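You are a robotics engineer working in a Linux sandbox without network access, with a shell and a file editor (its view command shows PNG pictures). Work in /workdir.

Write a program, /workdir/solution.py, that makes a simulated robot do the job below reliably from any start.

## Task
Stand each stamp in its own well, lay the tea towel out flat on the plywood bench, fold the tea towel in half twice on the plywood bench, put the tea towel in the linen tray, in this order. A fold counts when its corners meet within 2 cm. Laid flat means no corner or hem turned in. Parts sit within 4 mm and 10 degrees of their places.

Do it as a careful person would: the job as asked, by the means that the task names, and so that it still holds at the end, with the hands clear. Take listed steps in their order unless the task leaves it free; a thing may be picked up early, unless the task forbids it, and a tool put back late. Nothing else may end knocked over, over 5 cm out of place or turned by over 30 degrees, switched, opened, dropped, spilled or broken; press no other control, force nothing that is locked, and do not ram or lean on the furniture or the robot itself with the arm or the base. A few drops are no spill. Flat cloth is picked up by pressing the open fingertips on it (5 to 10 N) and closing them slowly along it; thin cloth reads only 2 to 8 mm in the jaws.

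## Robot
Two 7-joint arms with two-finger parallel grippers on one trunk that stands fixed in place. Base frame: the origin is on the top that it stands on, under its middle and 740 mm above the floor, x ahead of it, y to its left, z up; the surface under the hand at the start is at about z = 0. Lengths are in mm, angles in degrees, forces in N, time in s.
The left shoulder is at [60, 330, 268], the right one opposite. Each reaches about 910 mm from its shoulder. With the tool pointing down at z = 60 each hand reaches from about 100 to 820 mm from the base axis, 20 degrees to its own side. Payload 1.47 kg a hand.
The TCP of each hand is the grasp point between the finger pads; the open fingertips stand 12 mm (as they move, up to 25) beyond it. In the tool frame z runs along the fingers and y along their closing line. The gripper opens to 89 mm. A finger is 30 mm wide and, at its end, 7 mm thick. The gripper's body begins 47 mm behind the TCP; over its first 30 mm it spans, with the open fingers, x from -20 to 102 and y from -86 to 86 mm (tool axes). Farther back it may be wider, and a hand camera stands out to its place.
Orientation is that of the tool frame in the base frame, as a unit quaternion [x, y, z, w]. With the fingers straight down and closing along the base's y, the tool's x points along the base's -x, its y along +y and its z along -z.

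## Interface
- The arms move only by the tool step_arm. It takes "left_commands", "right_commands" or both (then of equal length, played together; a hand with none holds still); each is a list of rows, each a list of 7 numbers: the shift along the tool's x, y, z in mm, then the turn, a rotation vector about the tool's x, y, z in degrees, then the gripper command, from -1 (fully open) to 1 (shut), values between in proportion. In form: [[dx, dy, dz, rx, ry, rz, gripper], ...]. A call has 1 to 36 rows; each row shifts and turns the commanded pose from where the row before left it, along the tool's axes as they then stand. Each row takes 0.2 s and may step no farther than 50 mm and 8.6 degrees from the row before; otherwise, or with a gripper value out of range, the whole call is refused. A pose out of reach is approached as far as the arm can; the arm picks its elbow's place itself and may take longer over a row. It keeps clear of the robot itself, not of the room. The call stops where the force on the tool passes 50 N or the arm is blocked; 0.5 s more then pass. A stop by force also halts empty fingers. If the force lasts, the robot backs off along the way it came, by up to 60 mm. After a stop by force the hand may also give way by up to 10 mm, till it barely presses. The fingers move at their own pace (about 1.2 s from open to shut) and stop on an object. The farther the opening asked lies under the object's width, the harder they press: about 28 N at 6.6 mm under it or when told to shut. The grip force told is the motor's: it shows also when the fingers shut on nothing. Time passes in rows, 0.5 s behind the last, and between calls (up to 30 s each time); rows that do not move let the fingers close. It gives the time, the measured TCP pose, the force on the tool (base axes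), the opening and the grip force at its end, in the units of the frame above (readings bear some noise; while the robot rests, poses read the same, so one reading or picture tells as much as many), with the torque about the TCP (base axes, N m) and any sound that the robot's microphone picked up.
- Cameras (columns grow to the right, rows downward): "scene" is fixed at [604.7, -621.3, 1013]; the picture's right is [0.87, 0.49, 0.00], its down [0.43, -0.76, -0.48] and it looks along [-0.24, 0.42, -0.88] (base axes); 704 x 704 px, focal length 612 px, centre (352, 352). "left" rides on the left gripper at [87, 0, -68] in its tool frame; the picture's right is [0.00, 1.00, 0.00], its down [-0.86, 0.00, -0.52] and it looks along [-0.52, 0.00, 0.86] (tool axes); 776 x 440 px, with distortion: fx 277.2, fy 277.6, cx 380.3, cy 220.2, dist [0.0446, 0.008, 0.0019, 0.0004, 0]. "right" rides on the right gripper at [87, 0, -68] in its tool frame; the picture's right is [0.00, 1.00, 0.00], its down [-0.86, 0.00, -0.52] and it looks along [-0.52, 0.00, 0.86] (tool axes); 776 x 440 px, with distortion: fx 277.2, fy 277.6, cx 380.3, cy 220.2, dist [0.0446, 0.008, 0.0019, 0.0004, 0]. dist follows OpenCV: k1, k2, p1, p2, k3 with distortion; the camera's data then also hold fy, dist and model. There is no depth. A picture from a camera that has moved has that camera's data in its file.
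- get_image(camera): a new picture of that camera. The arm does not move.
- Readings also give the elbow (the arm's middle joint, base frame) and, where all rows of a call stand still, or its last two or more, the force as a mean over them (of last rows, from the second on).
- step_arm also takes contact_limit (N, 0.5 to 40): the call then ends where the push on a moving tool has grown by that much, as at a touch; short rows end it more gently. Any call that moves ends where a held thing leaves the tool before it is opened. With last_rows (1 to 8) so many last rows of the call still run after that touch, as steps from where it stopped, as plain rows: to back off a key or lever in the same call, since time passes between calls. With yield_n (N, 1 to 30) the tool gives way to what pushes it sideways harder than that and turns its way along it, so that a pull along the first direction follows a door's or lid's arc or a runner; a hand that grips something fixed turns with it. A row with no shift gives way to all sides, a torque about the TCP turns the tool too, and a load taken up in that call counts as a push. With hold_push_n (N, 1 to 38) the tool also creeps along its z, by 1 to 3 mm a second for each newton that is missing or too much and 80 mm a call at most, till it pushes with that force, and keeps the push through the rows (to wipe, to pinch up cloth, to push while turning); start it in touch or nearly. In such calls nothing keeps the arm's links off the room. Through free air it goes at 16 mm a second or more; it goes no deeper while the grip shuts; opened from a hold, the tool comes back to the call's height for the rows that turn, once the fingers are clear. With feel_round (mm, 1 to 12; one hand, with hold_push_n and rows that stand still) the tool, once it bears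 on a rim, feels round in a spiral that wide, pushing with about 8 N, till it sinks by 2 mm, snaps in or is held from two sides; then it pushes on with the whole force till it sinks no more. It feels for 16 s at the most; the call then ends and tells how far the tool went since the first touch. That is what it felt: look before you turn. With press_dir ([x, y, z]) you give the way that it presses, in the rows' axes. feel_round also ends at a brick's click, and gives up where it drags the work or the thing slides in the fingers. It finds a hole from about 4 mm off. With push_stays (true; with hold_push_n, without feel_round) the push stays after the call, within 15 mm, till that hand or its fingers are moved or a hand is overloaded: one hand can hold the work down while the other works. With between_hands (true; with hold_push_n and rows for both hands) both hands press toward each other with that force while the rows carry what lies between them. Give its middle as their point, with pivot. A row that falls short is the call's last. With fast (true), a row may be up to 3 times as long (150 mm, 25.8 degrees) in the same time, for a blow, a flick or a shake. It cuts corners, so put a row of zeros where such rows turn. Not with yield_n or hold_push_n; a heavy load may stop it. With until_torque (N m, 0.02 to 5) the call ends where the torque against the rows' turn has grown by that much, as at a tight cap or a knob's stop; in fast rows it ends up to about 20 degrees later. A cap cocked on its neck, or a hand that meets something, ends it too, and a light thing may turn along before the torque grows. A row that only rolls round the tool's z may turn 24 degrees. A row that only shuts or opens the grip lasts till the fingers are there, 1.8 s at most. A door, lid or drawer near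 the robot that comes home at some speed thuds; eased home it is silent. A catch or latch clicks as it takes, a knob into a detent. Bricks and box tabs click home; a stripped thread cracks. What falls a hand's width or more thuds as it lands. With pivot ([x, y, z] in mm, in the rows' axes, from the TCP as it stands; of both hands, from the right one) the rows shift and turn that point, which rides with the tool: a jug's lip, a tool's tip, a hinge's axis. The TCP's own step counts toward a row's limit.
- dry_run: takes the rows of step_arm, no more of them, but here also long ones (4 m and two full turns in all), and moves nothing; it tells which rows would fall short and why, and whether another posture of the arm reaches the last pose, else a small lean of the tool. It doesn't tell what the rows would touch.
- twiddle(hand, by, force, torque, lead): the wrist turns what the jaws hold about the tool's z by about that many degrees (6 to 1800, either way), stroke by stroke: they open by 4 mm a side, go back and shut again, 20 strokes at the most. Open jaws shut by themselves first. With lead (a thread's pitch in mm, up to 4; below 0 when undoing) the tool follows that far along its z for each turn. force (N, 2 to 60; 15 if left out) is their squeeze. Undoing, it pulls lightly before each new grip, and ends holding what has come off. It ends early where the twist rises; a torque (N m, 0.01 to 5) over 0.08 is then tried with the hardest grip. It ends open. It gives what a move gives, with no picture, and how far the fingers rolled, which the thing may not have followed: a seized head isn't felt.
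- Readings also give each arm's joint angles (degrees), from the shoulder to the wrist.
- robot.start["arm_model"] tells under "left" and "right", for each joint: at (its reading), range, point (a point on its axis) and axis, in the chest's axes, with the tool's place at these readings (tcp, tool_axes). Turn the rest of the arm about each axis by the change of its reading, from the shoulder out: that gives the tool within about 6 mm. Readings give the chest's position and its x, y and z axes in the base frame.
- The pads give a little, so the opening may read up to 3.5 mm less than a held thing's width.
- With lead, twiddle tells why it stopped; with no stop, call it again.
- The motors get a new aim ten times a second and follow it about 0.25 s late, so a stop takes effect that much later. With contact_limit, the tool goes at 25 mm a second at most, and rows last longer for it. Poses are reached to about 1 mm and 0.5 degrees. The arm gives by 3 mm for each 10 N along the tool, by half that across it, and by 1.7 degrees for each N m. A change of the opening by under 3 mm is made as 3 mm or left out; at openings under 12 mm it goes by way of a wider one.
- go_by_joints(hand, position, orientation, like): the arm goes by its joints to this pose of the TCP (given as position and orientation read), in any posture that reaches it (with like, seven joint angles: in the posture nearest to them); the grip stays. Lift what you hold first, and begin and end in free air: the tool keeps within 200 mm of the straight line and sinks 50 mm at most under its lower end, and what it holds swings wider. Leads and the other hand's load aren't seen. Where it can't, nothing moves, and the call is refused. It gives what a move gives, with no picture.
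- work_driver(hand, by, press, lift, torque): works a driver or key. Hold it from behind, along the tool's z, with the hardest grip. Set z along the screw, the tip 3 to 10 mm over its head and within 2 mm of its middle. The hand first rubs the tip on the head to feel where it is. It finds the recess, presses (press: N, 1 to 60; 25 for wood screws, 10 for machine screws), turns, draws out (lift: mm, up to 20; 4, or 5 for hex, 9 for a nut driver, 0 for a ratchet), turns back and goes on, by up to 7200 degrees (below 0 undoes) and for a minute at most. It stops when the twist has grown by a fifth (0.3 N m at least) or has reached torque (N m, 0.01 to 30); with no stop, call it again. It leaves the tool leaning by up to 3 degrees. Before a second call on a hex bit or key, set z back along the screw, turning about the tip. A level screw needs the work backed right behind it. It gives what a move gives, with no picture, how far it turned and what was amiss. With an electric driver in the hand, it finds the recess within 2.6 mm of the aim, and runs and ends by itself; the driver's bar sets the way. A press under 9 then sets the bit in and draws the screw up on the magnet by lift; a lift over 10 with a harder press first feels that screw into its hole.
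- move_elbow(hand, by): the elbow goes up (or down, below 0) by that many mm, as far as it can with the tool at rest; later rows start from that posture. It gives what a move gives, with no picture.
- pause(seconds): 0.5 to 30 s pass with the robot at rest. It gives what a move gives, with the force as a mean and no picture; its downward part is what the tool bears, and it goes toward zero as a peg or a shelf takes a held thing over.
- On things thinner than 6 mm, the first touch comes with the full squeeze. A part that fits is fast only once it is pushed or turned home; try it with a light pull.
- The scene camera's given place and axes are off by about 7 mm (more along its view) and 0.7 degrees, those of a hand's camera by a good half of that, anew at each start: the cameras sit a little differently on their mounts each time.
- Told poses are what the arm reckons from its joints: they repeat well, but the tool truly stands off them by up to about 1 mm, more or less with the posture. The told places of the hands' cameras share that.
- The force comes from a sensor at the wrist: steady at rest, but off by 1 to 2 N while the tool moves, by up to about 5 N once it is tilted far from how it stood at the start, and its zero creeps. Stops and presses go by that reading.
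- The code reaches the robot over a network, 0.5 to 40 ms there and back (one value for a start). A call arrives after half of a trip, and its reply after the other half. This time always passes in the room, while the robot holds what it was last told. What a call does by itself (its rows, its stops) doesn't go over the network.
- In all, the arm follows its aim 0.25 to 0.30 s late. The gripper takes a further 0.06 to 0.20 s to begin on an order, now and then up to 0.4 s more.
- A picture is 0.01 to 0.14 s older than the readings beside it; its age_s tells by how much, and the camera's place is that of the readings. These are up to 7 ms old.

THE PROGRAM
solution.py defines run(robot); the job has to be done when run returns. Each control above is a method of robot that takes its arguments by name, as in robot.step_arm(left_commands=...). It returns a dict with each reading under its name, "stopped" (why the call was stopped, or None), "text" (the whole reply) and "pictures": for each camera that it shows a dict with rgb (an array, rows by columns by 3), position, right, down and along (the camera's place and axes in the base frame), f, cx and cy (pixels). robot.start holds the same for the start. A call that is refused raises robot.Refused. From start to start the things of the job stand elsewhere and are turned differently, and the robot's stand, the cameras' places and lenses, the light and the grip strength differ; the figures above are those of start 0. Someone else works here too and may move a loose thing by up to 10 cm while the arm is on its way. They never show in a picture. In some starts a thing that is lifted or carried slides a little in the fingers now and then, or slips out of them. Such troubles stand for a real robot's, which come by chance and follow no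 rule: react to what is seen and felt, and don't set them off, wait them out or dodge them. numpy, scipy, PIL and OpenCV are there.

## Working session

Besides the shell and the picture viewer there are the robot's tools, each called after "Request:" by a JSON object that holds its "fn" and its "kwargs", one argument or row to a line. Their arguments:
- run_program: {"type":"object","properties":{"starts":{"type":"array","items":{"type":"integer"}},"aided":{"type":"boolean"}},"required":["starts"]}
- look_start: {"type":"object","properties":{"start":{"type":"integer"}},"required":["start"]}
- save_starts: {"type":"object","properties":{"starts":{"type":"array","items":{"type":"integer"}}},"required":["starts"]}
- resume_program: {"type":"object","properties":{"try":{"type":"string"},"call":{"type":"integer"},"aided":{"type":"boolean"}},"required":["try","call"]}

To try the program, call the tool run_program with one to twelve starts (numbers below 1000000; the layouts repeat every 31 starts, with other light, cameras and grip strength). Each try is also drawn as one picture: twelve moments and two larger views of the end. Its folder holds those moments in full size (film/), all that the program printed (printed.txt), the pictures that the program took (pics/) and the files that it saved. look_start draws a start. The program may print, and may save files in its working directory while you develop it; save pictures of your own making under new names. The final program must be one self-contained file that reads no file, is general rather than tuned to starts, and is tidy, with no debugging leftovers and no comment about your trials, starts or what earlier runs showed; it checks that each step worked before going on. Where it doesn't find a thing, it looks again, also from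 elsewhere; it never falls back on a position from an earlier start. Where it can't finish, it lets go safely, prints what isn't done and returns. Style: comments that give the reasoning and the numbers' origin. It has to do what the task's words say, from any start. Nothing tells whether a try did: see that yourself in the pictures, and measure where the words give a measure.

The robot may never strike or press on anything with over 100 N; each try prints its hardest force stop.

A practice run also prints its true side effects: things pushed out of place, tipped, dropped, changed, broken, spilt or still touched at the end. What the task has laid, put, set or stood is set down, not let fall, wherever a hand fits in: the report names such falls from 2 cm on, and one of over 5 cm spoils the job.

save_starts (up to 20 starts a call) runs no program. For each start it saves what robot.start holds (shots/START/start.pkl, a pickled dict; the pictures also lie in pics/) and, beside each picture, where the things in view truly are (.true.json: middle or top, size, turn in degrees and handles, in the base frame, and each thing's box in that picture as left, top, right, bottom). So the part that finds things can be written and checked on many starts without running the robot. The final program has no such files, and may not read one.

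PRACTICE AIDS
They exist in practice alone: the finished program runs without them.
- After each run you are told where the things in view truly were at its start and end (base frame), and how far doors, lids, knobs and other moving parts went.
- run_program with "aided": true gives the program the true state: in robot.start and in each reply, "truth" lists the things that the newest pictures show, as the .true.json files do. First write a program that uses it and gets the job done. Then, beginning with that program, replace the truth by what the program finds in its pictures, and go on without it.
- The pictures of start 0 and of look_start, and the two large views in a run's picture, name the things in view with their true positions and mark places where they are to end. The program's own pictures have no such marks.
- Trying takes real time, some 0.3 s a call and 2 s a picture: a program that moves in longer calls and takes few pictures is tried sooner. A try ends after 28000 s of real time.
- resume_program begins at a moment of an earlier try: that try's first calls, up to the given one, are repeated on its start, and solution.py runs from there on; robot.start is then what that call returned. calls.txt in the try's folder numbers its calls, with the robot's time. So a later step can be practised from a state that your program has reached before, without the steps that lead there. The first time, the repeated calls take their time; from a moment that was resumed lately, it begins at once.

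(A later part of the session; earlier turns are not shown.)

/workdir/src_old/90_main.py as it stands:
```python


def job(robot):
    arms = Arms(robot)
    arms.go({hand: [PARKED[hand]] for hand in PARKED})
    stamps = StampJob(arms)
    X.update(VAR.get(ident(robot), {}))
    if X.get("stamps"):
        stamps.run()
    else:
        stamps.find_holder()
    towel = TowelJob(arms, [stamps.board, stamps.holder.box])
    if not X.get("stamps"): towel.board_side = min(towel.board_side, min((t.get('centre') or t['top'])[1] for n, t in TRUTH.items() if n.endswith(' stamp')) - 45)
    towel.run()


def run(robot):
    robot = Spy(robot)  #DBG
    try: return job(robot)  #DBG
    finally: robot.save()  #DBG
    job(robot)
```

```bash
cd /workdir; cat src/80_job.py src/90_main.py
```

```text
# ---------------------------------------------------------------- spreading and folding the towel

BOARD_ROOM, TRAY_ROOM = 195.0, 205.0  # what the turning towel and the leaning hands need beside the lane's middle
LEANING_REACH = 845.0                 # from the shoulder to the fingertips of a hand that leans in by 40 degrees
JAWS_OUT = 27.0                       # the jaws' middle beyond the bench's edge; the gripper's body then clears it
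OVERHANG = {1: 31.0, 2: 33.0, 4: 38.0}  # by layers: with several, the shortest has to reach the jaws too
BITE = {1: 20.0, 2: 24.0, 4: 28.0}
# The hands' height, lean and roll on the way down in a fold: at the top, ..., for the check, ..., at the end.
# They roll with the cloth, from hanging to lying.
FIRST_FOLD = [(204, 55, 80), (165, 55, 80), (105, 52, 88), (60, 45, 35), (24, 45, 8), (15, 45, 0)]
SECOND_FOLD = [(145, 55, 90), (110, 52, 100), (58, 47, 112), (24, 45, 148), (18, 45, 155)]


class Undone(Trouble):
    """The towel doesn't lie folded as it should, and has to be spread anew."""


class TowelJob:
    """Both hands spread the towel, fold it twice and lay it in the tray. Each step takes the end that faces
    the bench's front edge, in a lane between the stamp board and the tray."""

    def __init__(self, arms, boxes):
        self.arms, self.cloth, self.boxes = arms, Cloth(arms), boxes
        self.board_side = min((middle + turned(rectangle(*size), yaw))[:, 1].min() for middle, yaw, size in boxes)
        self.tray, self.tray_shift, self.front, self.lane = None, 0.0, None, -50.0
        self.pattern, self.folds, self.tugs = None, 0, 0

    def at(self, back, span):
        """Two places astride the lane, that far back from the front edge."""
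        return pair_at([self.front - back, self.lane], 90, span)

    # ---- looking

    def look_down(self, hand, point, yaw, height=480.0):
        """A picture from above a point; at 480 mm it takes in the whole towel."""
        self.cloth.park([one for one in SIDE if one != hand or self.arms.tip(hand)[2] < 250 or self.arms.wound(hand)])
        aim = pose([0, 0, height - 90], yaw, WIDE, 16)
        aim[:2] = point - 20 * heading(yaw) - (tool_axes(aim) @ CAMERA)[:2]
        self.arms.go({hand: [aim]})
        return self.arms.look(hand)

    def look(self, ahead=390.0, layers=1):
        """The towel, sought in the lane and then to either side of it."""
        seen, y = None, self.lane
        for step in (-150, 300, -150, 0):
            view = self.look_down(LEFT, np.array([ahead, np.clip(y, -230, 130)]), -270, 480 if layers == 1 else 430)
            tw("S" if layers == 1 else "F%d" % (layers // 2), mount=self.arms.mount[LEFT], top=0)  #DBG
            try:
                seen = Sighting(view, self.boxes, layers)
            except Trouble:
                y += step
                continue
            self.front = self.front or seen.front_edge(self.boxes[0][0][0] + BOARD_SIZE[0] / 2 + 10)
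            if seen.trace(self.front, self.boxes + [self.tray]).whole or abs(seen.box[0][1] - y) < 15:
                break
            y = seen.box[0][1]
        if seen is None:
            raise Undone("the tea towel wasn't found")
        return seen

    # ---- the tray

    def find_tray(self):
        place = np.array([400.0, -400.0]) if self.tray is None else self.tray[0]
        for shift in ([0, 0], [0, -120], [60, 100]):
            box, score = spot_tray(self.look_down(RIGHT, place + shift, -90), place + shift, 160)
            t = TRUTH.get("linen tray"); note("EXP tray", box[:2], round(score, 2), t and box[0] - (t.get("top") or t["centre"])[:2]); remember(tag="tray")  #DBG
            if score > 0.6:
                self.tray = box
                return
        raise Trouble("the linen tray wasn't found")

    def shift_tray(self, by):
        """Take the tray by its right wall, and slide it that far to the left."""
        middle, yaw, size = self.tray
        wall = middle + turned([0, 3 - size[1] / 2], yaw)
        hold = nearest(yaw, easy_yaw(RIGHT, wall), 180)
        grip, end = (tip_pose(RIGHT, at_height(wall + [0, y], TRAY_FLOOR + 7), hold, 32, level=True) for y in (0, by))
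        self.cloth.hover({RIGHT: grip})
        if self.arms.move({RIGHT: [grip]}, 5.0, contact_limit=4):
            raise Trouble("the fingers missed the tray's wall")
        self.arms.grip({RIGHT: 0.0})
        note("EXP wall", self.arms.width(RIGHT), by)  #DBG
        if self.arms.width(RIGHT) > 1:
            start = self.arms.tip(RIGHT)[1]
            self.arms.move({RIGHT: [changed(end, opening=0.0)]}, 5.0, contact_limit=12)
            self.tray_shift += self.arms.tip(RIGHT)[1] - start
        self.arms.grip({RIGHT: 32.0})
        self.arms.move({RIGHT: [changed(self.arms.pose(RIGHT), up=32)]}, 10.0)
        self.find_tray()

    def clear_lane(self):
        """Choose the lane. Where it is too narrow, the tray stands aside till it is needed."""
        self.find_tray()
        for _ in range(3):
            middle, yaw, size = self.tray
            least = (middle + turned(rectangle(*size), yaw))[:, 1].max() + TRAY_ROOM
            self.lane = min(max(least, -50), self.board_side - BOARD_ROOM)
            if least < self.lane + 8:
                return
            self.shift_tray(self.lane - least - 3)
        raise Trouble("there is no room to spread the tea towel")

    def place_tray(self, shift, slack):
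        """Bring the tray to that far left of its own place."""
        for _ in range(3):
            if abs(shift - self.tray_shift) > slack:
                self.shift_tray(shift - self.tray_shift)

    # ---- taking an end

    def take_end(self, seen, corners, layers):
        """Slide an end out over the front edge, and take it by its corners. Returns the motion of the towel."""
        width, outward = np.linalg.norm(corners[0] - corners[1]), turned(unit(corners[0] - corners[1]), -90)
        motion = sheet_through(corners, self.at(-OVERHANG[layers], width), 1)
        if layers == 1:  # a single layer can only be pulled, by both corners
            points = dict(zip(SIDE, pair_at(corners.mean(0) - 50 * outward, bearing(outward) + 90, width - 90)))
            yaw, opening = -180 - motion.yaw, 50.0
        else:
            points = {RIGHT: corners.mean(0) - 0.33 * seen.box[2][0] * outward}
            yaw, opening = -90 - motion.yaw, 80.0
        middle = np.mean(list(points.values()), 0)
        marks = seen.shapes[(seen.shapes[:, 3] > 0.6) & ((corners[0] - seen.shapes[:, :2]) @ outward < 310)]
        self.cloth.slide(points, yaw, opening, layers, [[*motion.point(middle) - middle, motion.yaw]], marks)
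        self.cloth.reach_out(motion.point(corners))
        marks = marks[motion.point(marks[:, :2])[:, 0] < self.front - 20]
        fit = Fit(motion, marks, whole_shapes(self.arms.look(LEFT), layers))
        tw("out", mount=self.arms.mount[LEFT], marks=marks, motion=(motion.middle, motion.yaw))  #DBG
        if fit.count < 3:
            raise Trouble("the tea towel didn't slide to the edge")
        ends = fit.points(corners)
        note("EXP out", fit.count, len(marks), I(ends - motion.point(corners)), "true", I(near_true(self, ends) - ends))  #DBG
        if np.abs(ends - motion.point(corners))[:, 0].max() > 12:
            raise Trouble("the tea towel didn't slide to the edge")
        self.cloth.take_corners(self.front + JAWS_OUT, ends[:, 1], BITE[layers])
        return fit.sheet

    def hang(self):
        """Lift the held hem till the towel hangs free in front of the bench. Returns the stations that draw it
        back on over the edge, which strips out a lower hem that would curl under, and the hands' span."""
        span, top = self.cloth.span() - 4, TOWEL[0] + 6
        self.cloth.carry([(self.cloth.tips(), 20, 55)] + [(self.at(back, span), *rest) for back, *rest in (
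            (0, 90, 55, 40, -5), (30, 220, 60, 80, -10), (20, 340, 60, 80, -20), (0, top, 60, 80, -30),
            (-28, top, 60, 80, -35))], 30.0)
        return [(self.at(back, span), *rest) for back, *rest in (
            (-28, top, 60, 80, -35), (-28, top - 89, 60, 80, -30), (70, top - 124, 60, 80, -10), (180, 255, 55, 80, 5))], span

    # ---- spreading

    def turn_by_corners(self):
        """Lay the towel on its other face. It is let go on the slope, still taut, so the hem falls outward."""
        stations, span = self.hang()
        back = min(X["over"], self.front - 185)
        self.cloth.carry(stations + [(self.at(back - 100, span), 165, 50, 100, 22), (self.at(back, span), 80, 48, 130, 32)], 20.0)
        snap(self.arms, "low", "scene")  #DBG
        self.arms.step({hand: [changed(self.arms.pose(hand), opening=30)] * 4 for hand in SIDE})
        self.cloth.by_corners = False
        self.arms.go({hand: [changed(self.arms.pose(hand), back=45), changed(self.arms.pose(hand), back=45, up=70) + [25, 0, 0, 0, 0, 0, 0],
                             changed(corner_pose(hand, place, 200, 30, 40), opening=50)]
                      for hand, place in zip(SIDE, self.at(200, span + 60))}, 20.0)

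    def turn_by_ridges(self, length):
        """Lift two ridges till `length` mm of towel hang free, and draw it back on over the front edge."""
        tips, bar, span = self.cloth.tips(), self.cloth.bar, self.cloth.span()
        start, turn, top = tips.mean(0), nearest(90 - bar, 0), length + 10
        way = self.at(40, 0)[0] - start
        self.cloth.lead([(pair_at(start + way * gone, bar + turn * turning, span), z) for gone, turning, z in (
            (0, 0, 40), (0.1, 0.3, top * 0.35), (0.3, 0.65, top * 0.7), (0.6, 0.9, top * 0.92), (1, 1, top))], 30.0)
        self.cloth.lead([(self.at(40, 268), top)], 5.0, contact_limit=3)  # draws out the pleats between the hands
        span, end = self.cloth.span() - 6, min(length + 22, self.front - 170)
        self.cloth.lead([(self.at(back, span), z) for back, z in (
            (-30, top), (-30, top - 5), (-30, top - 75), (80, top - 130), (end - 130, 70), (end - 40, 16), (end, 6))])
        self.cloth.drop_ridges()

    def open_column(self, seen):
        """The two ends of a column near a short hem that lies open to view, and its number; or None.
        The second column is the better one: it leaves cloth on both sides of the fingers."""
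        shown, options = seen.shares.reshape(7, 5) > 0.5, []
        for column, beside in ((0, 1), (6, 5), (1, 2), (5, 4)):
            ends = seen.places[[5 * column, 5 * column + 4]]
            if (shown[[column, beside]][:, [0, 4]].all() and np.linalg.norm(ends[0] - ends[1]) > 175
                    and ends[:, 1].max() < self.board_side - 15 and ends[:, 0].max() < self.front - 20):
                score = shown[[column, beside]].sum() + ends[:, 0].mean() / 100 + 4 * (column in (1, 5))
                options.append((score, ends + np.outer([8, -8], unit(ends[0] - ends[1])), column))
        return max(options, key=lambda option: option[0])[1:] if options else None

    def tug(self, seen, fit):
        """Draw a corner toward where it belongs, seen from the smoothest part; that opens the pleats."""
        middle, options = seen.places[seen.known].mean(0), []
        for corner in rectangle(*TOWEL):
            cell = np.where(seen.shares > 0.4, np.linalg.norm(SPOTS - corner, axis=1), np.inf).argmin()
            place = seen.places[cell]
            pull = fit.sheet.point(SPOTS[cell]) - place if fit else 120 * unit(place - middle)
            hidden = (seen.shares[CELLS[:, 1] == CELLS[cell, 1]] < 0.5).sum()
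            options.append((min(np.linalg.norm(pull), 140) + 20 * hidden - np.linalg.norm(SPOTS[cell] - corner), place, pull))
        _, place, pull = sorted(options, key=lambda option: -option[0])[self.tugs // 2 % 4]
        self.tugs += 1
        end = np.clip(place + unit(pull) * np.clip(np.linalg.norm(pull), 70, 140),
                      [150, self.lane - 170], [self.front - 40, self.board_side - 25])
        hand = LEFT if place[1] > -150 else RIGHT
        yaw = nearest(bearing(pull) + 90, easy_yaw(hand, place), 180)
        self.cloth.take_ridges({hand: place}, {hand: yaw})
        self.arms.go({hand: [tip_pose(hand, at_height(place + (end - place) * gone, z), yaw, 0)
                             for gone, z in ((0, 30), (0.3, 80), (0.8, 70), (1, 14))]}, 20.0)
        self.cloth.drop_ridges()

    def draw_back(self, seen, fit):
        """Pull a smooth towel that sticks out over the front edge back onto the bench, by its near part."""
        places = fit.places[(fit.places[:, 0] > 225) & (fit.places[:, 0] < max(fit.places[:, 0].min() + 85, 300))]
        if len(places) < 2 or np.ptp(places[:, 1]) < 200:
            return False
        by = np.clip(fit.points(rectangle(*TOWEL))[:, 0].max() - self.front + 22, 18, 80)
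        note("EXP draw back", round(by))  #DBG
        self.cloth.slide({LEFT: places[places[:, 1].argmax()], RIGHT: places[places[:, 1].argmin()]},
                         -180, 50.0, 1, [[-by, 0, 0]], seen.shapes)
        return True

    def spread(self):
        """Work on the towel till it lies flat. Returns the sighting that shows it so, and its far corners."""
        self.clear_lane()
        for _ in range(14):
            seen = self.look()
            fit = search(PRINT, seen.shapes)
            t = TRUTH.get("tea towel"); say("flat?", round(seen.flatness(), 1), fit and fit.count, seen.overhangs, t and t["lies_open"], I(arcs(self)[:, 0]))  #DBG
            if seen.overhangs and fit and fit.count > 14 and self.draw_back(seen, fit):
                continue
            column = max((0, 6), key=lambda c: np.mean([*seen.places[seen.known & (abs(CELLS[:, 0] - c) < 2), 0], 0]))
            far = seen.hem(column)
            if far is not None and np.subtract(*far)[1] > 200 and np.linalg.norm(np.subtract(*far)) > TOWEL[1] - 25:
                if seen.flatness() < FLAT:
                    self.pattern = Pattern(seen, far, seen.hem(6 - column))
                    order(self, far, seen.hem(6 - column))  #DBG
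                    return seen, far
                self.take_end(seen, far, 1)
                self.turn_by_corners()
            elif self.open_column(seen):
                ends, column = self.open_column(seen)
                self.cloth.take_ridges(*share_out(ends, self.at(380, 0)[0]))
                self.turn_by_ridges(TOWEL[0] / 2 + abs(SPOTS[5 * column, 0]) + 4)
            else:
                self.tug(seen, fit)
        raise Trouble("the tea towel couldn't be laid flat")

    # ---- folding

    def lay_over(self, guess, lying, held, side, stations, layers):
        """Lay the held end on the lying one: ahead in the first fold, back in the second. Each end is given as
        its two corners and the marks next to it; `guess` is about where the lying one is. Where the cloth isn't
        true, the held end stands to the left of the other by `side`, and is eased over on the way.

        The hands come down a roof's slope, so that the part in the air hangs straight and pulls at nothing.
        Where the corners land is settled early, when the fold forms; the hands can't change it at the end.
        So the print is checked half-way down, and if the fold isn't right, they go up and form it anew."""
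        span, leads = self.cloth.span(), np.full(2, X["lead"][layers - 1] * 1.0)
        tests = list(X["tests"][layers - 1])  #DBG
        for again in range(len(tests) + 3, -1, -1):
            fit = Fit(guess, lying[1], whole_shapes(self.arms.look(LEFT), layers))
            tw("apex", mount=self.arms.mount[LEFT])  #DBG
            if fit.count < 3:
                raise Undone("the tea towel shifted while it was folded")
            guess, corners = fit.sheet, fit.points(lying[0])
            across = unit(corners[0] - corners[1])
            onward, ends = turned(across, -90 if layers == 1 else 90), pair_at(corners.mean(0), bearing(across), span)
            note("EXP apex", fit.count, I(corners - [self.front, 0]), "true", I(near_true(self, corners, 1) - corners), "side", round(side))  #DBG
            late = X["late"]
            if tests: c, g, late = tests.pop(0); leads = c - g * side * np.array([1, -1])  #DBG

            def station(short, aside, z, *angles):
                return (ends - np.outer(short, onward) + aside * across, z, *angles)

            top = station(stations[0][0] + 28 - leads, side * late, *stations[0])
            self.cloth.carry([top, station(stations[1][0] - leads, side * late * 0.6, *stations[1]),
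                              station(stations[2][0] - leads, 0, *stations[2])], 14.0)
            shapes = whole_shapes(self.arms.look(LEFT), layers + 2)
            tw("check", mount=self.arms.mount[LEFT])  #DBG
            over = overshoot(sheet_through(held[0], corners, 1), held, shapes, onward)
            f2 = Fit(guess, lying[1][np.linalg.norm(lying[1][:, :2] - lying[0].mean(0), axis=1) < 999], shapes)  #DBG
            say("EXP lay", I(leads), late, "side", round(side), "over", over is not None and I(over), overshoot.more, "low", f2.count, f2.count > 1 and I(f2.points(lying[0]) - corners))  #DBG
            if over is None:
                over = np.zeros(2)
            if not tests and (np.abs(over).max() < X["tol"] or not again):
                break
            self.cloth.carry([station(stations[2][0] - leads, 0, *stations[2]),
                              station(stations[1][0] - leads, side * late * 0.6, *stations[1]), top], 14.0)
            mean = over.mean()
            leads = np.clip(leads - 1.2 * mean - X["skew"] * (over - mean), -15, 40)
        # The lifted hem springs on by 10 mm as it lies down.
        self.cloth.carry([station(np.maximum(z - leads, 10) - over * (z < 50), 0, z, *angles) for z, *angles in stations[2:]], 12.0)
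        snap(self.arms, "laid", "scene"); note("EXP laid", gaps())  #DBG
        self.cloth.drop_corners(20 + 2 * layers)
        snap(self.arms, "folded", "scene"); report(self, "F%d" % layers, onward, across)  #DBG

    def fold_once(self):
        """The towel is hung up by its far hem and drawn back on till half of it lies; then that hem goes ahead."""
        seen, far = self.spread()
        self.take_end(seen, far, 1)
        stations, span = self.hang()
        self.cloth.carry(stations + [(self.at(340, span), 170, 50, 80, 25)], 20.0)
        self.cloth.carry([(self.at(340, span), 170, 50, 80, 25), (self.at(275, span), 196, 55, 80, 8),
                          (self.at(236, span), *FIRST_FOLD[0])], 15.0)
        pattern = self.pattern
        side = (pattern.far - pattern.near).mean(0) @ unit(np.subtract(*pattern.near))
        self.lay_over(sheet_through(pattern.near, self.at(20, TOWEL[1]), -1), (pattern.near, pattern.part((-3, -2), (-2, 2))),
                      (pattern.far, pattern.part((1, 1), (-2, 2))), side, FIRST_FOLD, 1)

    def set_square(self, layers):
        """Turn the folded towel, clear of the front edge, till the end to be taken faces that edge.
        Returns a sighting of it there, and the fit of its upper layer."""
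        marks, middle, yaw, back = {2: (self.pattern.part((1, 3), (-2, 2)), TOWEL * [0.25, 0], 90, 205),
                                    4: (self.pattern.part((-3, -1), (-2, -1)), TOWEL / -4, 180, 150)}[layers]
        place = self.at(back, 0)[0]
        for _ in range(4):
            seen = self.look(place[0], layers)
            fit = search(marks, seen.shapes, (1,))
            if fit is None or fit.count < 0.6 * len(marks):
                raise Undone("the tea towel doesn't lie folded")
            point, turn = fit.sheet.point(middle), nearest(yaw - fit.sheet.yaw, 0)
            if abs(turn) < 15 and not seen.overhangs and np.abs(point - place).max() < 30:
                return seen, fit
            # The two fingertips stand along the longer side, or the cloth wrinkles round them.
            self.cloth.slide({RIGHT: point}, nearest(-90 - turn, easy_yaw(RIGHT, place) - turn / 2, 180), 80.0, layers,
                             [[*place - point, 0]] + [[0, 0, turn / 2]] * 2, seen.shapes)
        raise Trouble("the tea towel couldn't be turned")

    def fold_again(self):
        """After a quarter turn the first fold lies to the right, and the far end goes back onto the near one."""
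        seen, fit = self.set_square(2)
        pattern, far, near = self.pattern, seen.box_end(1), seen.box_end(-1)
        uppers = fit.points(pattern.far[::-1])
        say("EXP F1seen", I(seen.box[2]), "upper-outline", I(uppers - [far[0], near[0]]), "lengths", I(np.linalg.norm(uppers - [far[1], near[1]], axis=1)), I(np.linalg.norm(pattern.far - pattern.near, axis=1)[::-1] / 2))  #DBG
        # Both ends are counted from the first fold; then the corners, which may differ, meet on average.
        far[0] = far[1] + unit(far[0] - far[1]) * TOWEL[0] / 2
        shift = [(fit.sheet.own(near[1]) - pattern.sides[0])[0], 0]
        lying = np.array([pattern.far[0], pattern.sides[0]]) + shift
        side = (far[1] - near[1]) @ unit(np.subtract(*fit.points(lying)))
        # The towel is narrower now, and the left elbow will swing out toward the wall.
        self.lane = np.clip(self.board_side - 235, self.lane - 40, self.lane)
        motion = self.take_end(seen, far, 2)
        span = self.cloth.span() - 3
        self.cloth.carry([(self.cloth.tips(), 20, 55), (self.at(-10, span), 60, 55, 30), (self.at(25, span), 105, 55, 65),
                          (self.at(88, span), *SECOND_FOLD[0])], 15.0)
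        guess = Sheet(motion.point(fit.sheet.middle) + [15, 0], fit.sheet.yaw + motion.yaw, 1)
        self.lay_over(guess, (lying, pattern.part((1, 3), (1, 2))),
                      (np.array([pattern.near[1], pattern.sides[1]]), pattern.part((-3, -1), (-1, -1))), side, SECOND_FOLD, 2)

    # ---- into the tray

    def put_in_tray(self):
        """The packet hangs from its open end, so its layers can't slip apart. Its lower end is set
        into the near end of the tray, and the rest is laid along it."""
        seen, _ = self.set_square(4)
        say("EXP F2seen", I(seen.box[2]), gaps())  #DBG
        length = TOWEL[0] / 2 - 9
        top, end = length + TRAY_RIM + 18, length - 115
        self.find_tray()
        x, y = self.tray[0] + turned([end, 56], self.tray[1]) - SHOULDER[LEFT]  # where the left hand has to go
        self.place_tray(max(0, self.tray_shift - y - np.sqrt(LEANING_REACH ** 2 - x ** 2)), 8)
        self.take_end(seen, seen.box_end(1), 4)
        tips, span = self.cloth.tips(), self.cloth.span() - 2
        middle, yaw, _ = self.tray

        def over(ahead, z, lean, roll, tilt=None):
            tilt = 25 * ramp(middle[0] + ahead, 330, 200) if tilt is None else tilt  # room for the elbows
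            return pair_at(middle + turned([ahead, 8], yaw), yaw + 90, span), z, lean, roll, tilt, yaw

        stretch = -20 * ramp(np.linalg.norm(over(end, 0, 0, 0)[0][0] - SHOULDER[LEFT]), 740, LEANING_REACH)
        self.cloth.carry([(tips, 20, 55), (tips - [25, 0], 70, 55, 24), (tips - [85, 0], 150, 55, 48),
                          (tips - [130, 0], top, 55, 60), over(-118, top, 50, 60)], 22.0)
        for h in SIDE: picture(self.arms, h); tw("overtray", mount=self.arms.mount[h], tray=self.tray)  #DBG
        self.cloth.carry([over(-112, length + 12, 50, 60), over(-85, length - 12, 50, 60), over(end - 130, length * 0.66, 50, 60),
                          over(end - 60, 70, 45, 30, stretch * 0.7), over(end - 12, 32, 40, 0, stretch)], 14.0)
        self.cloth.carry([over(end, 15, 40, 0, stretch)], 5.0, contact_limit=4)
        snap(self.arms, "laid", "scene"); note("EXP laid", gaps())  #DBG
        self.cloth.drop_corners(26)
        self.look_down(RIGHT, middle, -90, 400); tw("T", top=0, tray=self.tray); report(self, "T", heading(yaw), heading(yaw + 90))  #DBG
        self.place_tray(0, 25)

    def run(self):
        """Returns what isn't done, or None."""
        steps, fault = [self.fold_once, self.fold_again, self.put_in_tray], None
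        for _ in range(X.get("rounds", 8)):
            try:
                while self.folds < len(steps):
                    steps[self.folds]()
                    self.folds += 1
                return None
            except Trouble as trouble:
                say("TROUBLE", self.folds, str(trouble)[:120]); snap(self.arms, "trouble", "scene")  #DBG
                fault = str(trouble)
                self.folds *= not isinstance(trouble, Undone)
                self.cloth.give_up_hold(self.at(290, 0)[0] if self.front else None)
        return fault


def job(robot):
    arms = Arms(robot)
    X.update(VAR.get(ident(robot), {}))  #DBG
    arms.go({hand: [PARKED[hand]] for hand in PARKED})
    stamps = StampJob(arms)
    if X.get("stamps"):
        stamps.run()
    else:
        stamps.find_holder()
    towel = TowelJob(arms, [stamps.board, stamps.holder.box])
    if not X.get("stamps"): towel.board_side = min(towel.board_side, min((t.get('centre') or t['top'])[1] for n, t in TRUTH.items() if n.endswith(' stamp')) - 25)
    say("END", towel.run(), arms.now["time"])
    towel.cloth.park(SIDE)


def run(robot):
    robot = Spy(robot)  #DBG
    try: return job(robot)  #DBG
    finally: robot.save()  #DBG
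    job(robot)
```

```bash
cd /workdir; cat src/70_towel.py src/20_view.py
```

```text
# ---------------------------------------------------------------- seeing the towel

# The towel's own axes: u along its long hems, v along its short ones, from its middle. Both faces
# bear 7 by 5 shapes, and their colour steps on by one in a row and by three in a column.
TOWEL = np.array([438.0, 308.0])
CELLS = np.array([(column, row) for column in range(7) for row in range(5)])
SPOTS = (CELLS - [3, 2]) * 57.0
INKS = (CELLS @ [1, 3]) % 8
PRINT = np.column_stack([SPOTS, INKS])  # rows of a place and a colour, like these, are called marks
LAYER = 1.8                             # the cloth's thickness
INK_HUES = [(352, 15), (200, 240), (72, 149), (35, 72), (15, 35), (240, 298), (298, 352), (149, 200)]
INK_AREAS = np.array([450.0, 410, 290, 495, 435, 430, 320, 410])
FLAT = 15.0  # what a margin may fall short by: hems wave by 7 mm, and one that is turned in takes 20 or more
BENCH_MAP = Grid([30, -520], [760, 420], 1.5)


def disc(diameter):
    """A round kernel of that many mm on the bench's map."""
    return cv2.getStructuringElement(cv2.MORPH_ELLIPSE, (int(diameter / BENCH_MAP.step) | 1,) * 2)


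def find_shapes(image):
    """The print's shapes on the bench's map: rows of x, y, colour and the share of the shape that shows."""
    hue, saturation, value = cv2.split(cv2.cvtColor(image / 255, cv2.COLOR_RGB2HSV))
    saturation *= value > 0.2
    hue -= 3 * ramp(value, 0.96, 1.0) * (hue > 25) * (hue < 72)  # glare turns orange toward yellow
    ground = cv2.morphologyEx(saturation, cv2.MORPH_OPEN, disc(34))
    ink = saturation - ground
    # Half of a shape's strength marks its true border, however blurred the picture is.
    inked = (ink > 0.5 * cv2.dilate(ink, np.ones((7, 7)))) & (ink > 0.1) & (ground < 0.33)
    found = []
    for k, (low, high) in enumerate(INK_HUES):
        mask = cv2.morphologyEx(np.uint8(inked & ((hue - low) % 360 < (high - low) % 360)),
                                cv2.MORPH_OPEN, np.ones((3, 3)))
        count, labels, boxes, middles = cv2.connectedComponentsWithStats(mask)
        for i in range(1, count):
            column, row, width, height, area = boxes[i]
            share = area * BENCH_MAP.step ** 2 / INK_AREAS[k]
            patch = np.s_[row:row + height, column:column + width]
            strength = saturation[patch][labels[patch] == i].max()
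            if 0.2 < share < 1.9 and max(width, height) < 36 and strength > (0.48 if k in (YELLOW, ORANGE) else 0.22):
                found.append((*BENCH_MAP.low + BENCH_MAP.step * middles[i, ::-1], k, share))
    return np.array(found).reshape(-1, 4)


def whole_shapes(view, layers):
    """The shapes that show fully, on top of that many layers of cloth."""
    shapes = find_shapes(BENCH_MAP.draw(view, view.rgb, layers * LAYER))
    return shapes[np.abs(shapes[:, 3] - 1.1) < 0.45]


def label_shapes(shapes):
    """Which shape lies in each cell of the print (-1: none), however the towel is crumpled.
    Cloth doesn't stretch, which rules readings out, and where it lies smooth, neighbours keep
    their spacing, which speaks for one. A beam search takes the shapes one by one."""
    shape, cell = np.nonzero(shapes[:, 2, None] == INKS)
    places, shares = shapes[shape, :2], np.minimum(shapes[shape, 3] + 0.2, 1)
    apart = np.linalg.norm(places[:, None] - places, axis=-1)
    along = np.linalg.norm(SPOTS[cell][:, None] - SPOTS[cell], axis=-1)
    smooth = np.exp(-((apart - along) / 9) ** 2)
    gain = np.outer(shares, shares) * ((along < 60) * (0.3 + 0.7 * smooth) + (along // 20 == 3) * 0.5 * smooth)
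    gain -= np.maximum(apart - 1.06 * along - 10, 0) / 8
    gain[along == 0] = -99
    gaps = np.linalg.norm(shapes[:, None, :2] - shapes[:, :2], axis=-1)
    order = [int(((gaps < 90) @ np.minimum(shapes[:, 3], 1)).argmax())]
    while len(order) < len(shapes):
        gap = gaps[order].min(0) / np.minimum(shapes[:, 3], 0.8)
        gap[order] = np.inf
        order.append(int(gap.argmin()))
    scores, chosen = np.zeros(1), np.zeros((1, len(shape)))
    for i in order:
        options = np.flatnonzero(shape == i)
        scores = np.column_stack([scores[:, None] + chosen @ gain[:, options] - 0.15, scores])
        beam, option = np.unravel_index(np.argsort(-scores, axis=None)[:1500], scores.shape)
        scores, chosen = scores[beam, option], chosen[beam]
        taken = option < len(options)
        chosen[taken, options[option[taken]]] = 1
    labels = np.full(len(CELLS), -1)
    labels[cell[chosen[0] > 0]] = shape[chosen[0] > 0]
    return labels


class Sheet:
    """Where a smooth part of the towel lies; `face` is -1 where its other side is up."""

    def __init__(self, middle, yaw, face):
        self.middle, self.yaw, self.face = np.array(middle, float), yaw, face

    def point(self, own):
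        return self.middle + turned(np.multiply(own, [1, self.face]), self.yaw)

    def own(self, points):
        return turned(points - self.middle, -self.yaw) * [1, self.face]


def sheet_through(own, places, face, weights=None):
    """The sheet that best brings points in the towel's own axes to these places."""
    weights = np.ones(len(own)) if weights is None else weights
    a, b = np.multiply(own, [1, face]) @ [1, 1j], np.asarray(places) @ [1, 1j]
    a0, b0 = np.average(a, weights=weights), np.average(b, weights=weights)
    yaw = np.degrees(np.angle((weights * (b - b0) * np.conj(a - a0)).sum()))
    return Sheet([b0.real, b0.imag] - turned([a0.real, a0.imag], yaw), yaw, face)


def pairs_of(sheet, marks, shapes, reach):
    """The marks that have a shape of their colour within reach of where the sheet has them:
    their own places, and those of the shapes."""
    gaps = np.linalg.norm(sheet.point(marks[:, :2])[:, None] - shapes[:, :2], axis=-1)
    gaps[marks[:, 2, None] != shapes[:, 2]] = np.inf
    mark, shape = np.nonzero(gaps <= gaps.min(1, keepdims=True, initial=reach))
    return marks[mark, :2], shapes[shape, :2]


class Fit:
    """Marks on a picture's shapes, from a guess that may be 50 mm off: no colour comes twice within 160 mm."""

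    def __init__(self, guess, marks, shapes):
        self.sheet = Sheet(guess.middle, guess.yaw, guess.face)
        self.own, self.places = pairs_of(guess, marks, shapes, 50)
        if len(self.own):
            self.sheet.middle += np.median(self.places - guess.point(self.own), 0)
        for reach in (20, 14):
            self.own, self.places = pairs_of(self.sheet, marks, shapes, reach)
            if len(self.own) > 1:
                self.sheet = sheet_through(self.own, self.places, guess.face)
        self.count = len(self.own)

    def points(self, own):
        """Cloth gives, so each point goes mainly by the shapes next to it."""
        return np.array([sheet_through(self.own, self.places, self.sheet.face,
                                       np.exp(-np.linalg.norm(self.own - point, axis=1) / 50)).point(point)
                         for point in own])


def search(marks, shapes, faces=(1, -1)):
    """The best fit of the marks anywhere, tried from every two neighbours; None under four shapes."""
    shapes = shapes[shapes[:, 3] > 0.6]
    shape, mark = np.nonzero(shapes[:, 2, None] == marks[:, 2])
    places, own = shapes[shape, :2], marks[mark, :2]
    apart, along = (np.linalg.norm(p[:, None] - p, axis=-1) for p in (places, own))
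    sheets = [sheet_through(own[two], places[two], face) for face in faces
              for two in np.argwhere(np.triu((np.abs(apart - along) < 7) & (along > 45) & (along < 90)))]
    best = max(sheets, key=lambda sheet: sum(len(pairs_of(sheet, marks, shapes, reach)[0]) for reach in (8, 16)),
               default=None)
    fit = best and Fit(best, marks, shapes)
    return fit if fit and fit.count > 3 else None


def overshoot(sheet, end, shapes, onward):
    """By how much the two corners of an end (corners, marks) will lie beyond their places on a sheet,
    going by a row of its shapes; None if that doesn't show."""
    corners, marks = end
    own, places = pairs_of(sheet, marks, shapes, 40)
    overshoot.more = len(own), I(np.median(places - sheet.point(own), 0) @ np.array([onward, turned(onward, 90)]).T) if len(own) else 0  #DBG
    if len(own) < 2:
        return None
    line = corners[0] - corners[1]
    share = (own - corners[1]) @ line / (line @ line)
    rows = np.vstack([np.column_stack([share, 1 - share]), [0.03, -0.03]])  # the last row steadies a short line
    return np.linalg.lstsq(rows, [*(places - sheet.point(own)) @ onward, 0], rcond=None)[0]


class Pattern:
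    """The marks and corners of this very towel, measured as it lies flat: woven cloth is never quite true,
    and its corners lie up to 10 mm off a rectangle's. Here x points to the far hem and y to the left."""

    def __init__(self, seen, far, near):
        sheet = Sheet((far + near).mean(0) / 2, bearing((far - near).sum(0)), 1)
        self.marks = np.column_stack([sheet.own(seen.places), INKS])
        self.far, self.near = sheet.own(far), sheet.own(near)  # the left corner comes first
        self.sides = (self.far + self.near) / 2

    def part(self, columns, rows):
        """The marks from one column to another and from one row to another, counted from the middle."""
        steps = np.round(self.marks[:, :2] / (SPOTS[1, 1] - SPOTS[0, 1]))
        low, high = np.transpose([columns, rows])
        return self.marks[((steps >= low) & (steps <= high)).all(1)]


class Sighting:
    """What one picture shows of the towel, outside some boxes that hold other things."""

    def __init__(self, view, boxes, layers=1):
        self.image = BENCH_MAP.draw(view, view.rgb, layers * LAYER)
        self.hidden = ~view.shows(at_height(BENCH_MAP.xy, 0.0))
        shapes = find_shapes(self.image)
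        self.shapes = shapes[np.min([box_distance(shapes[:, :2], box) for box in boxes], 0) > 5]
        labels = label_shapes(self.shapes) if len(self.shapes) else np.full(len(CELLS), -1)
        self.known = labels >= 0
        if self.known.sum() < 4:
            raise Trouble("the tea towel isn't in sight")
        self.places = self.shapes[labels, :2]
        self.shares = self.shapes[labels, 3] * self.known
        faint = np.flatnonzero(self.shares < 0.6)
        for cell in faint if len(faint) < 3 else []:  # glare can take a shape that its neighbours vouch for
            sheet = self.patch(*CELLS[cell])
            if sheet:
                self.places[cell], self.shares[cell] = sheet.point(SPOTS[cell]), 1.0
        # The colour cast varies, so tints are measured from the cloth's own in this very picture.
        tint = self.image / (self.image.sum(-1, keepdims=True) + 1)
        tint -= np.median(BENCH_MAP.read(tint, self.places[self.known, None] + ring(8, 24, 24)), (0, 1))
        self.tinge, self.warmth = np.linalg.norm(tint, axis=-1), tint @ [1, 0, -1]

    def trace(self, front, boxes):
        """The towel's outline: the pale patch round the print, short of the bench's front edge."""
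        light = self.image.max(-1)
        other = self.hidden | (BENCH_MAP.xy[..., 0] > front - 4) | (light < 0.45 * np.median(light[~self.hidden]))
        for box in boxes:
            other |= box_distance(BENCH_MAP.xy, box) < 2
        cells = (self.places[self.known] - BENCH_MAP.low) / BENCH_MAP.step
        blank = np.ones(light.shape, np.uint8)
        blank[tuple(np.int32(cells).T)] = 0
        away = cv2.distanceTransform(blank, cv2.DIST_L2, 5) * BENCH_MAP.step  # from the nearest shape
        # Sheen makes the wood pale in places, so each part of the hem is held against the wood next to it.
        bare = np.float32((away > 70) & ~other)
        wood, weight = (cv2.GaussianBlur(np.float32(part), (0, 0), 16) for part in (self.tinge * bare, bare))
        woodiness = self.tinge / np.maximum((wood + 0.002 * np.median(self.tinge[bare > 0])) / (weight + 0.002), 0.012)
        other |= (woodiness > 0.65) | (away > 100)
        sure = cv2.morphologyEx(np.uint8((woodiness < 0.25) & (away < 70) & ~other), cv2.MORPH_OPEN, disc(7))
        # Between the sure parts, the sharpest edge decides.
        pale = np.uint8(cv2.watershed(np.uint8(self.image), np.int32(sure + 2 * other)) == 1)
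        border = max(cv2.findContours(pale, cv2.RETR_EXTERNAL, cv2.CHAIN_APPROX_SIMPLE)[0],
                     key=lambda line: sum(cv2.pointPolygonTest(line, cell[::-1].copy(), False) > 0 for cell in cells))
        cloth = cv2.drawContours(np.zeros(pale.shape, np.float32), [border], 0, 1.0, cv2.FILLED)
        self.cloth = (cloth + cv2.dilate(cloth, np.ones((3, 3)))) / 2  # the watershed's line is half cloth
        points = BENCH_MAP.low + BENCH_MAP.step * border[:, 0, ::-1]
        middle, _, yaw = cv2.minAreaRect(np.float32(points))
        yaw = nearest(yaw, 0, 90)
        self.box = np.array(middle), yaw, np.ptp(turned(points, -yaw), axis=0)
        self.overhangs = points[:, 0].max() > front - 8
        self.whole = not (self.hidden & (cv2.dilate(cloth, disc(12)) > 0)).any()
        return self

    def front_edge(self, beyond):
        """The x at which the wood's warm tint drops most, all along the bench."""
        warmth = self.warmth[:, ~self.hidden[BENCH_MAP.xy[:, 0, 0] > beyond].any(0)]
        drop = np.percentile(cv2.blur(warmth[:-6] - warmth[6:], (1, 5)), 60, axis=1)
        ahead = BENCH_MAP.xy[3:-3, 0, 0]
        return float(ahead[(drop * (ahead > beyond)).argmax()])

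    def reach(self, point, direction, half=10.0):
        """How far the cloth goes on from a point, on a strip to both sides of a ray."""
        steps = np.arange(-24.5, 70)
        strip = point + steps[:, None, None] * direction + np.linspace(-half, half, 7)[:, None] * turned(direction, 90)
        return float(np.percentile(BENCH_MAP.read(self.cloth, strip).sum(0), 65)) - 25

    def corner(self, guess, u, v):
        """The outline's corner near a guess; u and v point outward along its two hems."""
        inner = guess - 20 * (u + v)
        for way in (u, v, u, v):
            inner = inner + way * (self.reach(inner, way) - 20)
        corner = inner + 20 * (u + v)
        for way, other in ((u, v), (v, u)) * 2:  # hems are wavy, so each is followed into the corner
            near, far = (self.reach(corner - 20 * way - off * other, way, 5.0) - 20 for off in (10, 25))
            corner = corner + way * (near + np.clip(near - far, -8, 8) * 10 / 15)
        return corner

    def box_end(self, ahead):
        """The outline's two corners at its far end (1) or its near one (-1), the left one first."""
        middle, yaw, size = self.box
        return np.array([self.corner(middle + turned(size / 2 * [ahead, left], yaw),
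                                     ahead * heading(yaw), left * heading(yaw + 90)) for left in (1, -1)])

    def hem(self, column):
        """The two corners beyond a border column, the left one first; None unless both lie flat."""
        if max(self.lack(column, row) for row in (0, 4)) > FLAT:
            return None
        corners = []
        for row in (0, 4):
            sheet, signs = self.patch(column, row), np.sign(SPOTS[5 * column + row])
            u, v = (sheet.point(signs * axis) - sheet.middle for axis in np.eye(2))
            corners.append(self.corner(sheet.point(signs * TOWEL / 2), u, v))
        return np.array(sorted(corners, key=lambda corner: -corner[1]))

    def patch(self, column, row):
        """The sheet through the shapes round a cell, if they lie smooth; else None."""
        cells = (np.abs(CELLS - [column, row]).max(1) <= 1) & (self.shares > 0.6)
        if cells.sum() < 3 or np.ptp(CELLS[cells], axis=0).min() == 0:
            return None
        own, places = SPOTS[cells], self.places[cells]
        error, sheet = min(((np.linalg.norm(sheet.point(own) - places, axis=1).max(), sheet) for sheet in
                            (sheet_through(own, places, face) for face in (1, -1))), key=lambda pair: pair[0])
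        return sheet if error < 9 else None

    def lack(self, column, row):
        """By how much the margin outside a shape at the border falls short of its full width."""
        sheet, cell = self.patch(column, row), 5 * column + row
        if sheet is None or self.shares[cell] < 0.6:
            return np.inf
        margin = (TOWEL / 2 - np.abs(SPOTS[cell])) * np.sign(SPOTS[cell]) * [column in (0, 6), row in (0, 4)]
        ways = [way for way in (margin, margin * [1, 0], margin * [0, 1]) if way.any()]
        return max(np.linalg.norm(way) - self.reach(self.places[cell], unit(sheet.point(way) - sheet.middle),
                                                    2.0 if way.all() else 10.0) for way in ways)

    def flatness(self):
        """The worst fault of a towel that should lie flat, in mm: of a margin, or of the print's spacing."""
        if self.shares.min() < 0.6:
            return np.inf
        places = self.places.reshape(7, 5, 2)
        steps = np.concatenate([np.linalg.norm(np.diff(places, axis=axis), axis=-1).ravel() for axis in (0, 1)])
        return max(SPOTS[1, 1] - SPOTS[0, 1] - steps.min(),
                   *[self.lack(*cell) for cell in CELLS if cell[0] in (0, 6) or cell[1] in (0, 4)])


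TRAY_SIZE, TRAY_RIM, TRAY_FLOOR = (285.0, 215.0), 25.0, 4.0


def spot_tray(view, around, span):
    """The tray's box within `span` mm of a place, and how clearly it shows: white within its rim,
    wood outside."""
    grid = Grid(np.subtract(around, span + 198), np.add(around, span + 199), 3.0)
    hue, saturation, value = cv2.split(cv2.cvtColor(grid.draw(view, view.rgb, TRAY_RIM) / 255, cv2.COLOR_RGB2HSV))
    wood = np.median(saturation[(hue > 15) & (hue < 60) & (saturation > 0.2)])
    white = np.float32((1 - 2 * ramp(saturation / wood, 0.45, 0.75)) * (value > 0.3))
    cells = np.stack(np.mgrid[-66:67, -66:67], -1) * grid.step

    def likeness(yaw):
        outside = box_distance(cells, ([0, 0], yaw, TRAY_SIZE))
        pattern = np.float32(np.clip(-outside / 3, -1, 1) * np.where(np.abs(outside) < 15, 1, 0.1 * (outside < 0)))
        score = cv2.matchTemplate(white, pattern, cv2.TM_CCORR) / np.abs(pattern).sum()
        row, column = np.unravel_index(score.argmax(), score.shape)
        return float(score.max()), tuple(grid.xy[row + 66, column + 66]), yaw

    best = max(likeness(yaw) for yaw in range(-90, 90, 5))
    score, middle, yaw = max(likeness(best[2] + turn) for turn in range(-3, 4))
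    return (np.array(middle), yaw, TRAY_SIZE), score


# ---------------------------------------------------------------- pictures

# The handles, the wells' rims and the towel's print share eight colours, in this order.
RED, BLUE, GREEN, YELLOW, ORANGE, PURPLE, PINK, TEAL = range(8)
PAINTS = [(225, 85, 75), (75, 115, 195), (90, 165, 85), (240, 200, 60),
          (245, 165, 85), (165, 115, 205), (245, 165, 200), (95, 195, 195)]
# Where each lies in hue (degrees) and saturation, from deep shade to glare. Wood borders on
# orange and yellow, and the board on teal, so these three begin at a higher saturation.
GAMUTS = [[(-2, .33), (12, .40), (15, 1), (-12, 1), (-12, .58), (-1, .54)],
          [(201, .25), (238, .2), (238, 1), (201, 1)],
          [(78, .28), (140, .22), (147, .4), (147, 1), (78, 1)],
          [(33, .72), (45, .52), (56, .38), (68, .36), (68, 1), (32, 1)],
          [(16, .5), (25, .56), (32, .68), (32, 1), (16, 1)],
          [(246, .15), (292, .14), (316, .38), (300, 1), (246, 1)],
          [(294, .07), (338, .08), (358, .36), (358, .54), (334, .6), (302, .2)],
          [(152, .36), (197, .37), (197, 1), (152, 1)]]


def gamut_table(corners):
    """A gamut with soft borders, to be looked up by saturation (per cent) and hue."""
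    table = np.zeros((101, 3 * 360), np.float32)
    cv2.fillPoly(table, [np.int32(np.multiply(corners, [1, 100]) + [360, 0])], 1.0)
    return cv2.GaussianBlur(table, (0, 0), 1.8).reshape(101, 3, 360).sum(1)


GAMUT_TABLES = [gamut_table(corners) for corners in GAMUTS]


def sample(image, pixels):
    """Bilinear look-up at an array of (column, row); zero outside the picture."""
    flat = np.asarray(pixels, np.float32).reshape(-1, 2)
    count = len(flat)
    rows = np.zeros((count // 1024 + 1, 1024, 2), np.float32)  # remap takes no long rows
    rows.reshape(-1, 2)[:count] = flat
    values = cv2.remap(image, rows, None, cv2.INTER_LINEAR)
    values = values.reshape(-1, *image.shape[2:])[:count]
    return values.reshape(*np.shape(pixels)[:-1], *image.shape[2:])


def ramp(value, low, high):
    return np.clip((value - low) / (high - low), 0, 1)


class View:
    """A picture and its camera. `mount` corrects the told place of the camera:
    a shift (mm) and a turn (degrees), both in the camera's own axes."""

    def __init__(self, picture, mount=np.zeros(6)):
        self.rgb = cv2.GaussianBlur(np.asarray(picture["rgb"], np.float32), (0, 0), 0.8)
        u, _, vt = np.linalg.svd(np.array([picture[k] for k in ("right", "down", "along")], float))
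        self.told = np.array(picture["position"], float), u @ vt
        self.focal = np.array([picture["f"], picture.get("fy", picture["f"])], float)
        self.centre = np.array([picture["cx"], picture["cy"]], float)
        self.dist = np.array(picture.get("dist", np.zeros(5)), float)
        self.hsv = cv2.cvtColor(self.rgb / 255, cv2.COLOR_RGB2HSV)
        self.maps = {}
        self.covers = []  # outlines (pixels) of things that are known to stand in the way
        self.remount(mount)

    def remount(self, mount):
        position, axes = self.told
        self.position = position + mount[:3] @ axes
        self.axes = spin(mount[3:]).T @ axes

    def project(self, points):
        q = (np.asarray(points, float) - self.position) @ self.axes.T
        x, y = (q[..., i] / np.maximum(q[..., 2], 1.0) for i in (0, 1))
        k1, k2, p1, p2, k3 = self.dist
        r = np.minimum(x * x + y * y, 9.0)
        radial = 1 + r * (k1 + r * (k2 + r * k3))
        return np.stack([x * radial + 2 * p1 * x * y + p2 * (r + 2 * x * x),
                         y * radial + 2 * p2 * x * y + p1 * (r + 2 * y * y)], -1) * self.focal + self.centre

    def rays(self, pixels):
        """Directions in the base frame in which these pixels look."""
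        lens = np.array([[self.focal[0], 0, self.centre[0]], [0, self.focal[1], self.centre[1]], [0, 0, 1]])
        flat = cv2.undistortPoints(np.reshape(pixels, (-1, 1, 2)).astype(float), lens, self.dist)
        return unit(at_height(flat.reshape(np.shape(pixels)), 1.0) @ self.axes)

    def scale(self, point):
        """Pixels per mm at a point."""
        return self.focal[0] / max((point - self.position) @ self.axes[2], 20.0)

    def sees(self, points, margin=3):
        pixels = self.project(points)
        return ((pixels >= margin) & (pixels < np.array(self.rgb.shape[1::-1]) - margin)).all(-1)

    def cover(self, points):
        pixels = self.project(points)
        self.covers.append(pixels[hull_of(pixels)])

    def shows(self, points, margin=3):
        """Which points are in the picture with nothing known in front of them."""
        shown, pixels = self.sees(points, margin), self.project(points)
        for polygon in self.covers:
            shown = shown & ~within(pixels, polygon, margin)
        return shown

    def colour(self, k):
        """How surely each pixel has colour k, from 0 to 1."""
        if k not in self.maps:
            hue, saturation, value = cv2.split(self.hsv)
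            inside = GAMUT_TABLES[k][np.int32(saturation * 100 + 0.5), np.int32(hue + 0.5) % 360]
            self.maps[k] = np.float32(inside * ramp(value, 0.18, 0.28))  # black has no hue to trust
        return self.maps[k]

    def across(self, points, directions):
        """Pixels of points on edges, and the edges' normals in the picture."""
        pixels = self.project(points)
        along = unit(self.project(points + 0.5 * directions) - pixels)
        return pixels, np.stack([along[..., 1], -along[..., 0]], -1)

    def contrast(self, pixels, normals):
        """Change of colour over two pixels across an edge, relative to the brightness there."""
        a, b = sample(self.rgb, pixels + normals), sample(self.rgb, pixels - normals)
        return np.linalg.norm(a - b, axis=-1) / (np.linalg.norm(a + b, axis=-1) / 2 + 60)

    def snap(self, points, directions, reach, width=0.0):
        """The picture's edges within `reach` pixels of a model's: pixels, normals, weights.
        With a `width` (mm, on level ground) it finds the middle of painted lines instead."""
        pixels, normals = self.across(points, directions)
        steps = np.linspace(-reach, reach, 2 * int(2 * reach) + 1)
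        line = pixels[:, None] + steps[:, None] * normals[:, None]
        strength = self.contrast(line, normals[:, None])
        if width:
            border = self.project(points + width / 2 * np.cross(directions, [0, 0, 1])) - pixels
            border = ((border * normals).sum(-1, keepdims=True) * normals)[:, None]
            strength = np.sqrt(self.contrast(line + border, normals[:, None])
                               * self.contrast(line - border, normals[:, None]))
        peak = np.zeros_like(strength, bool)
        peak[:, 1:-1] = (strength[:, 1:-1] >= strength[:, :-2]) & (strength[:, 1:-1] > strength[:, 2:])
        best = (np.sqrt(strength) * peak * np.exp(-(steps / reach) ** 2)).argmax(1)
        each, inner = np.arange(len(best)), np.clip(best, 1, len(steps) - 2)
        before, top, after = (strength[each, inner + i] for i in (-1, 0, 1))
        fine = np.clip(0.5 * (after - before) / np.maximum(2 * top - before - after, 1e-6), -1, 1)
        offset = steps[inner] + fine * (steps[1] - steps[0])
        weight = peak[each, best] * ramp(top, 0.02, 0.12) * self.shows(points)
        weight = weight / (1 + (2 * offset / reach) ** 2)
        return pixels + offset[:, None] * normals, normals, np.sqrt(weight)

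    def misfit(self, points, found):
        pixels, normals, weights = found
        return ((self.project(points) - pixels) * normals).sum(-1) * weights


class Grid:
    """A map of the bench from above, with cells of `step` mm; rows run along x."""

    def __init__(self, low, high, step):
        self.low, self.step = np.array(low, float), step
        self.xy = np.stack(np.meshgrid(np.arange(low[0], high[0], step),
                                       np.arange(low[1], high[1], step), indexing="ij"), -1)

    def pixels(self, view, z):
        return view.project(at_height(self.xy, z)).astype(np.float32)

    def draw(self, view, image, z):
        return sample(image, self.pixels(view, z))

    def read(self, image, points):
        return sample(image, ((np.asarray(points)[..., :2] - self.low) / self.step)[..., ::-1])

    def peak(self, image):
        return self.xy[np.unravel_index(image.argmax(), image.shape)]
```

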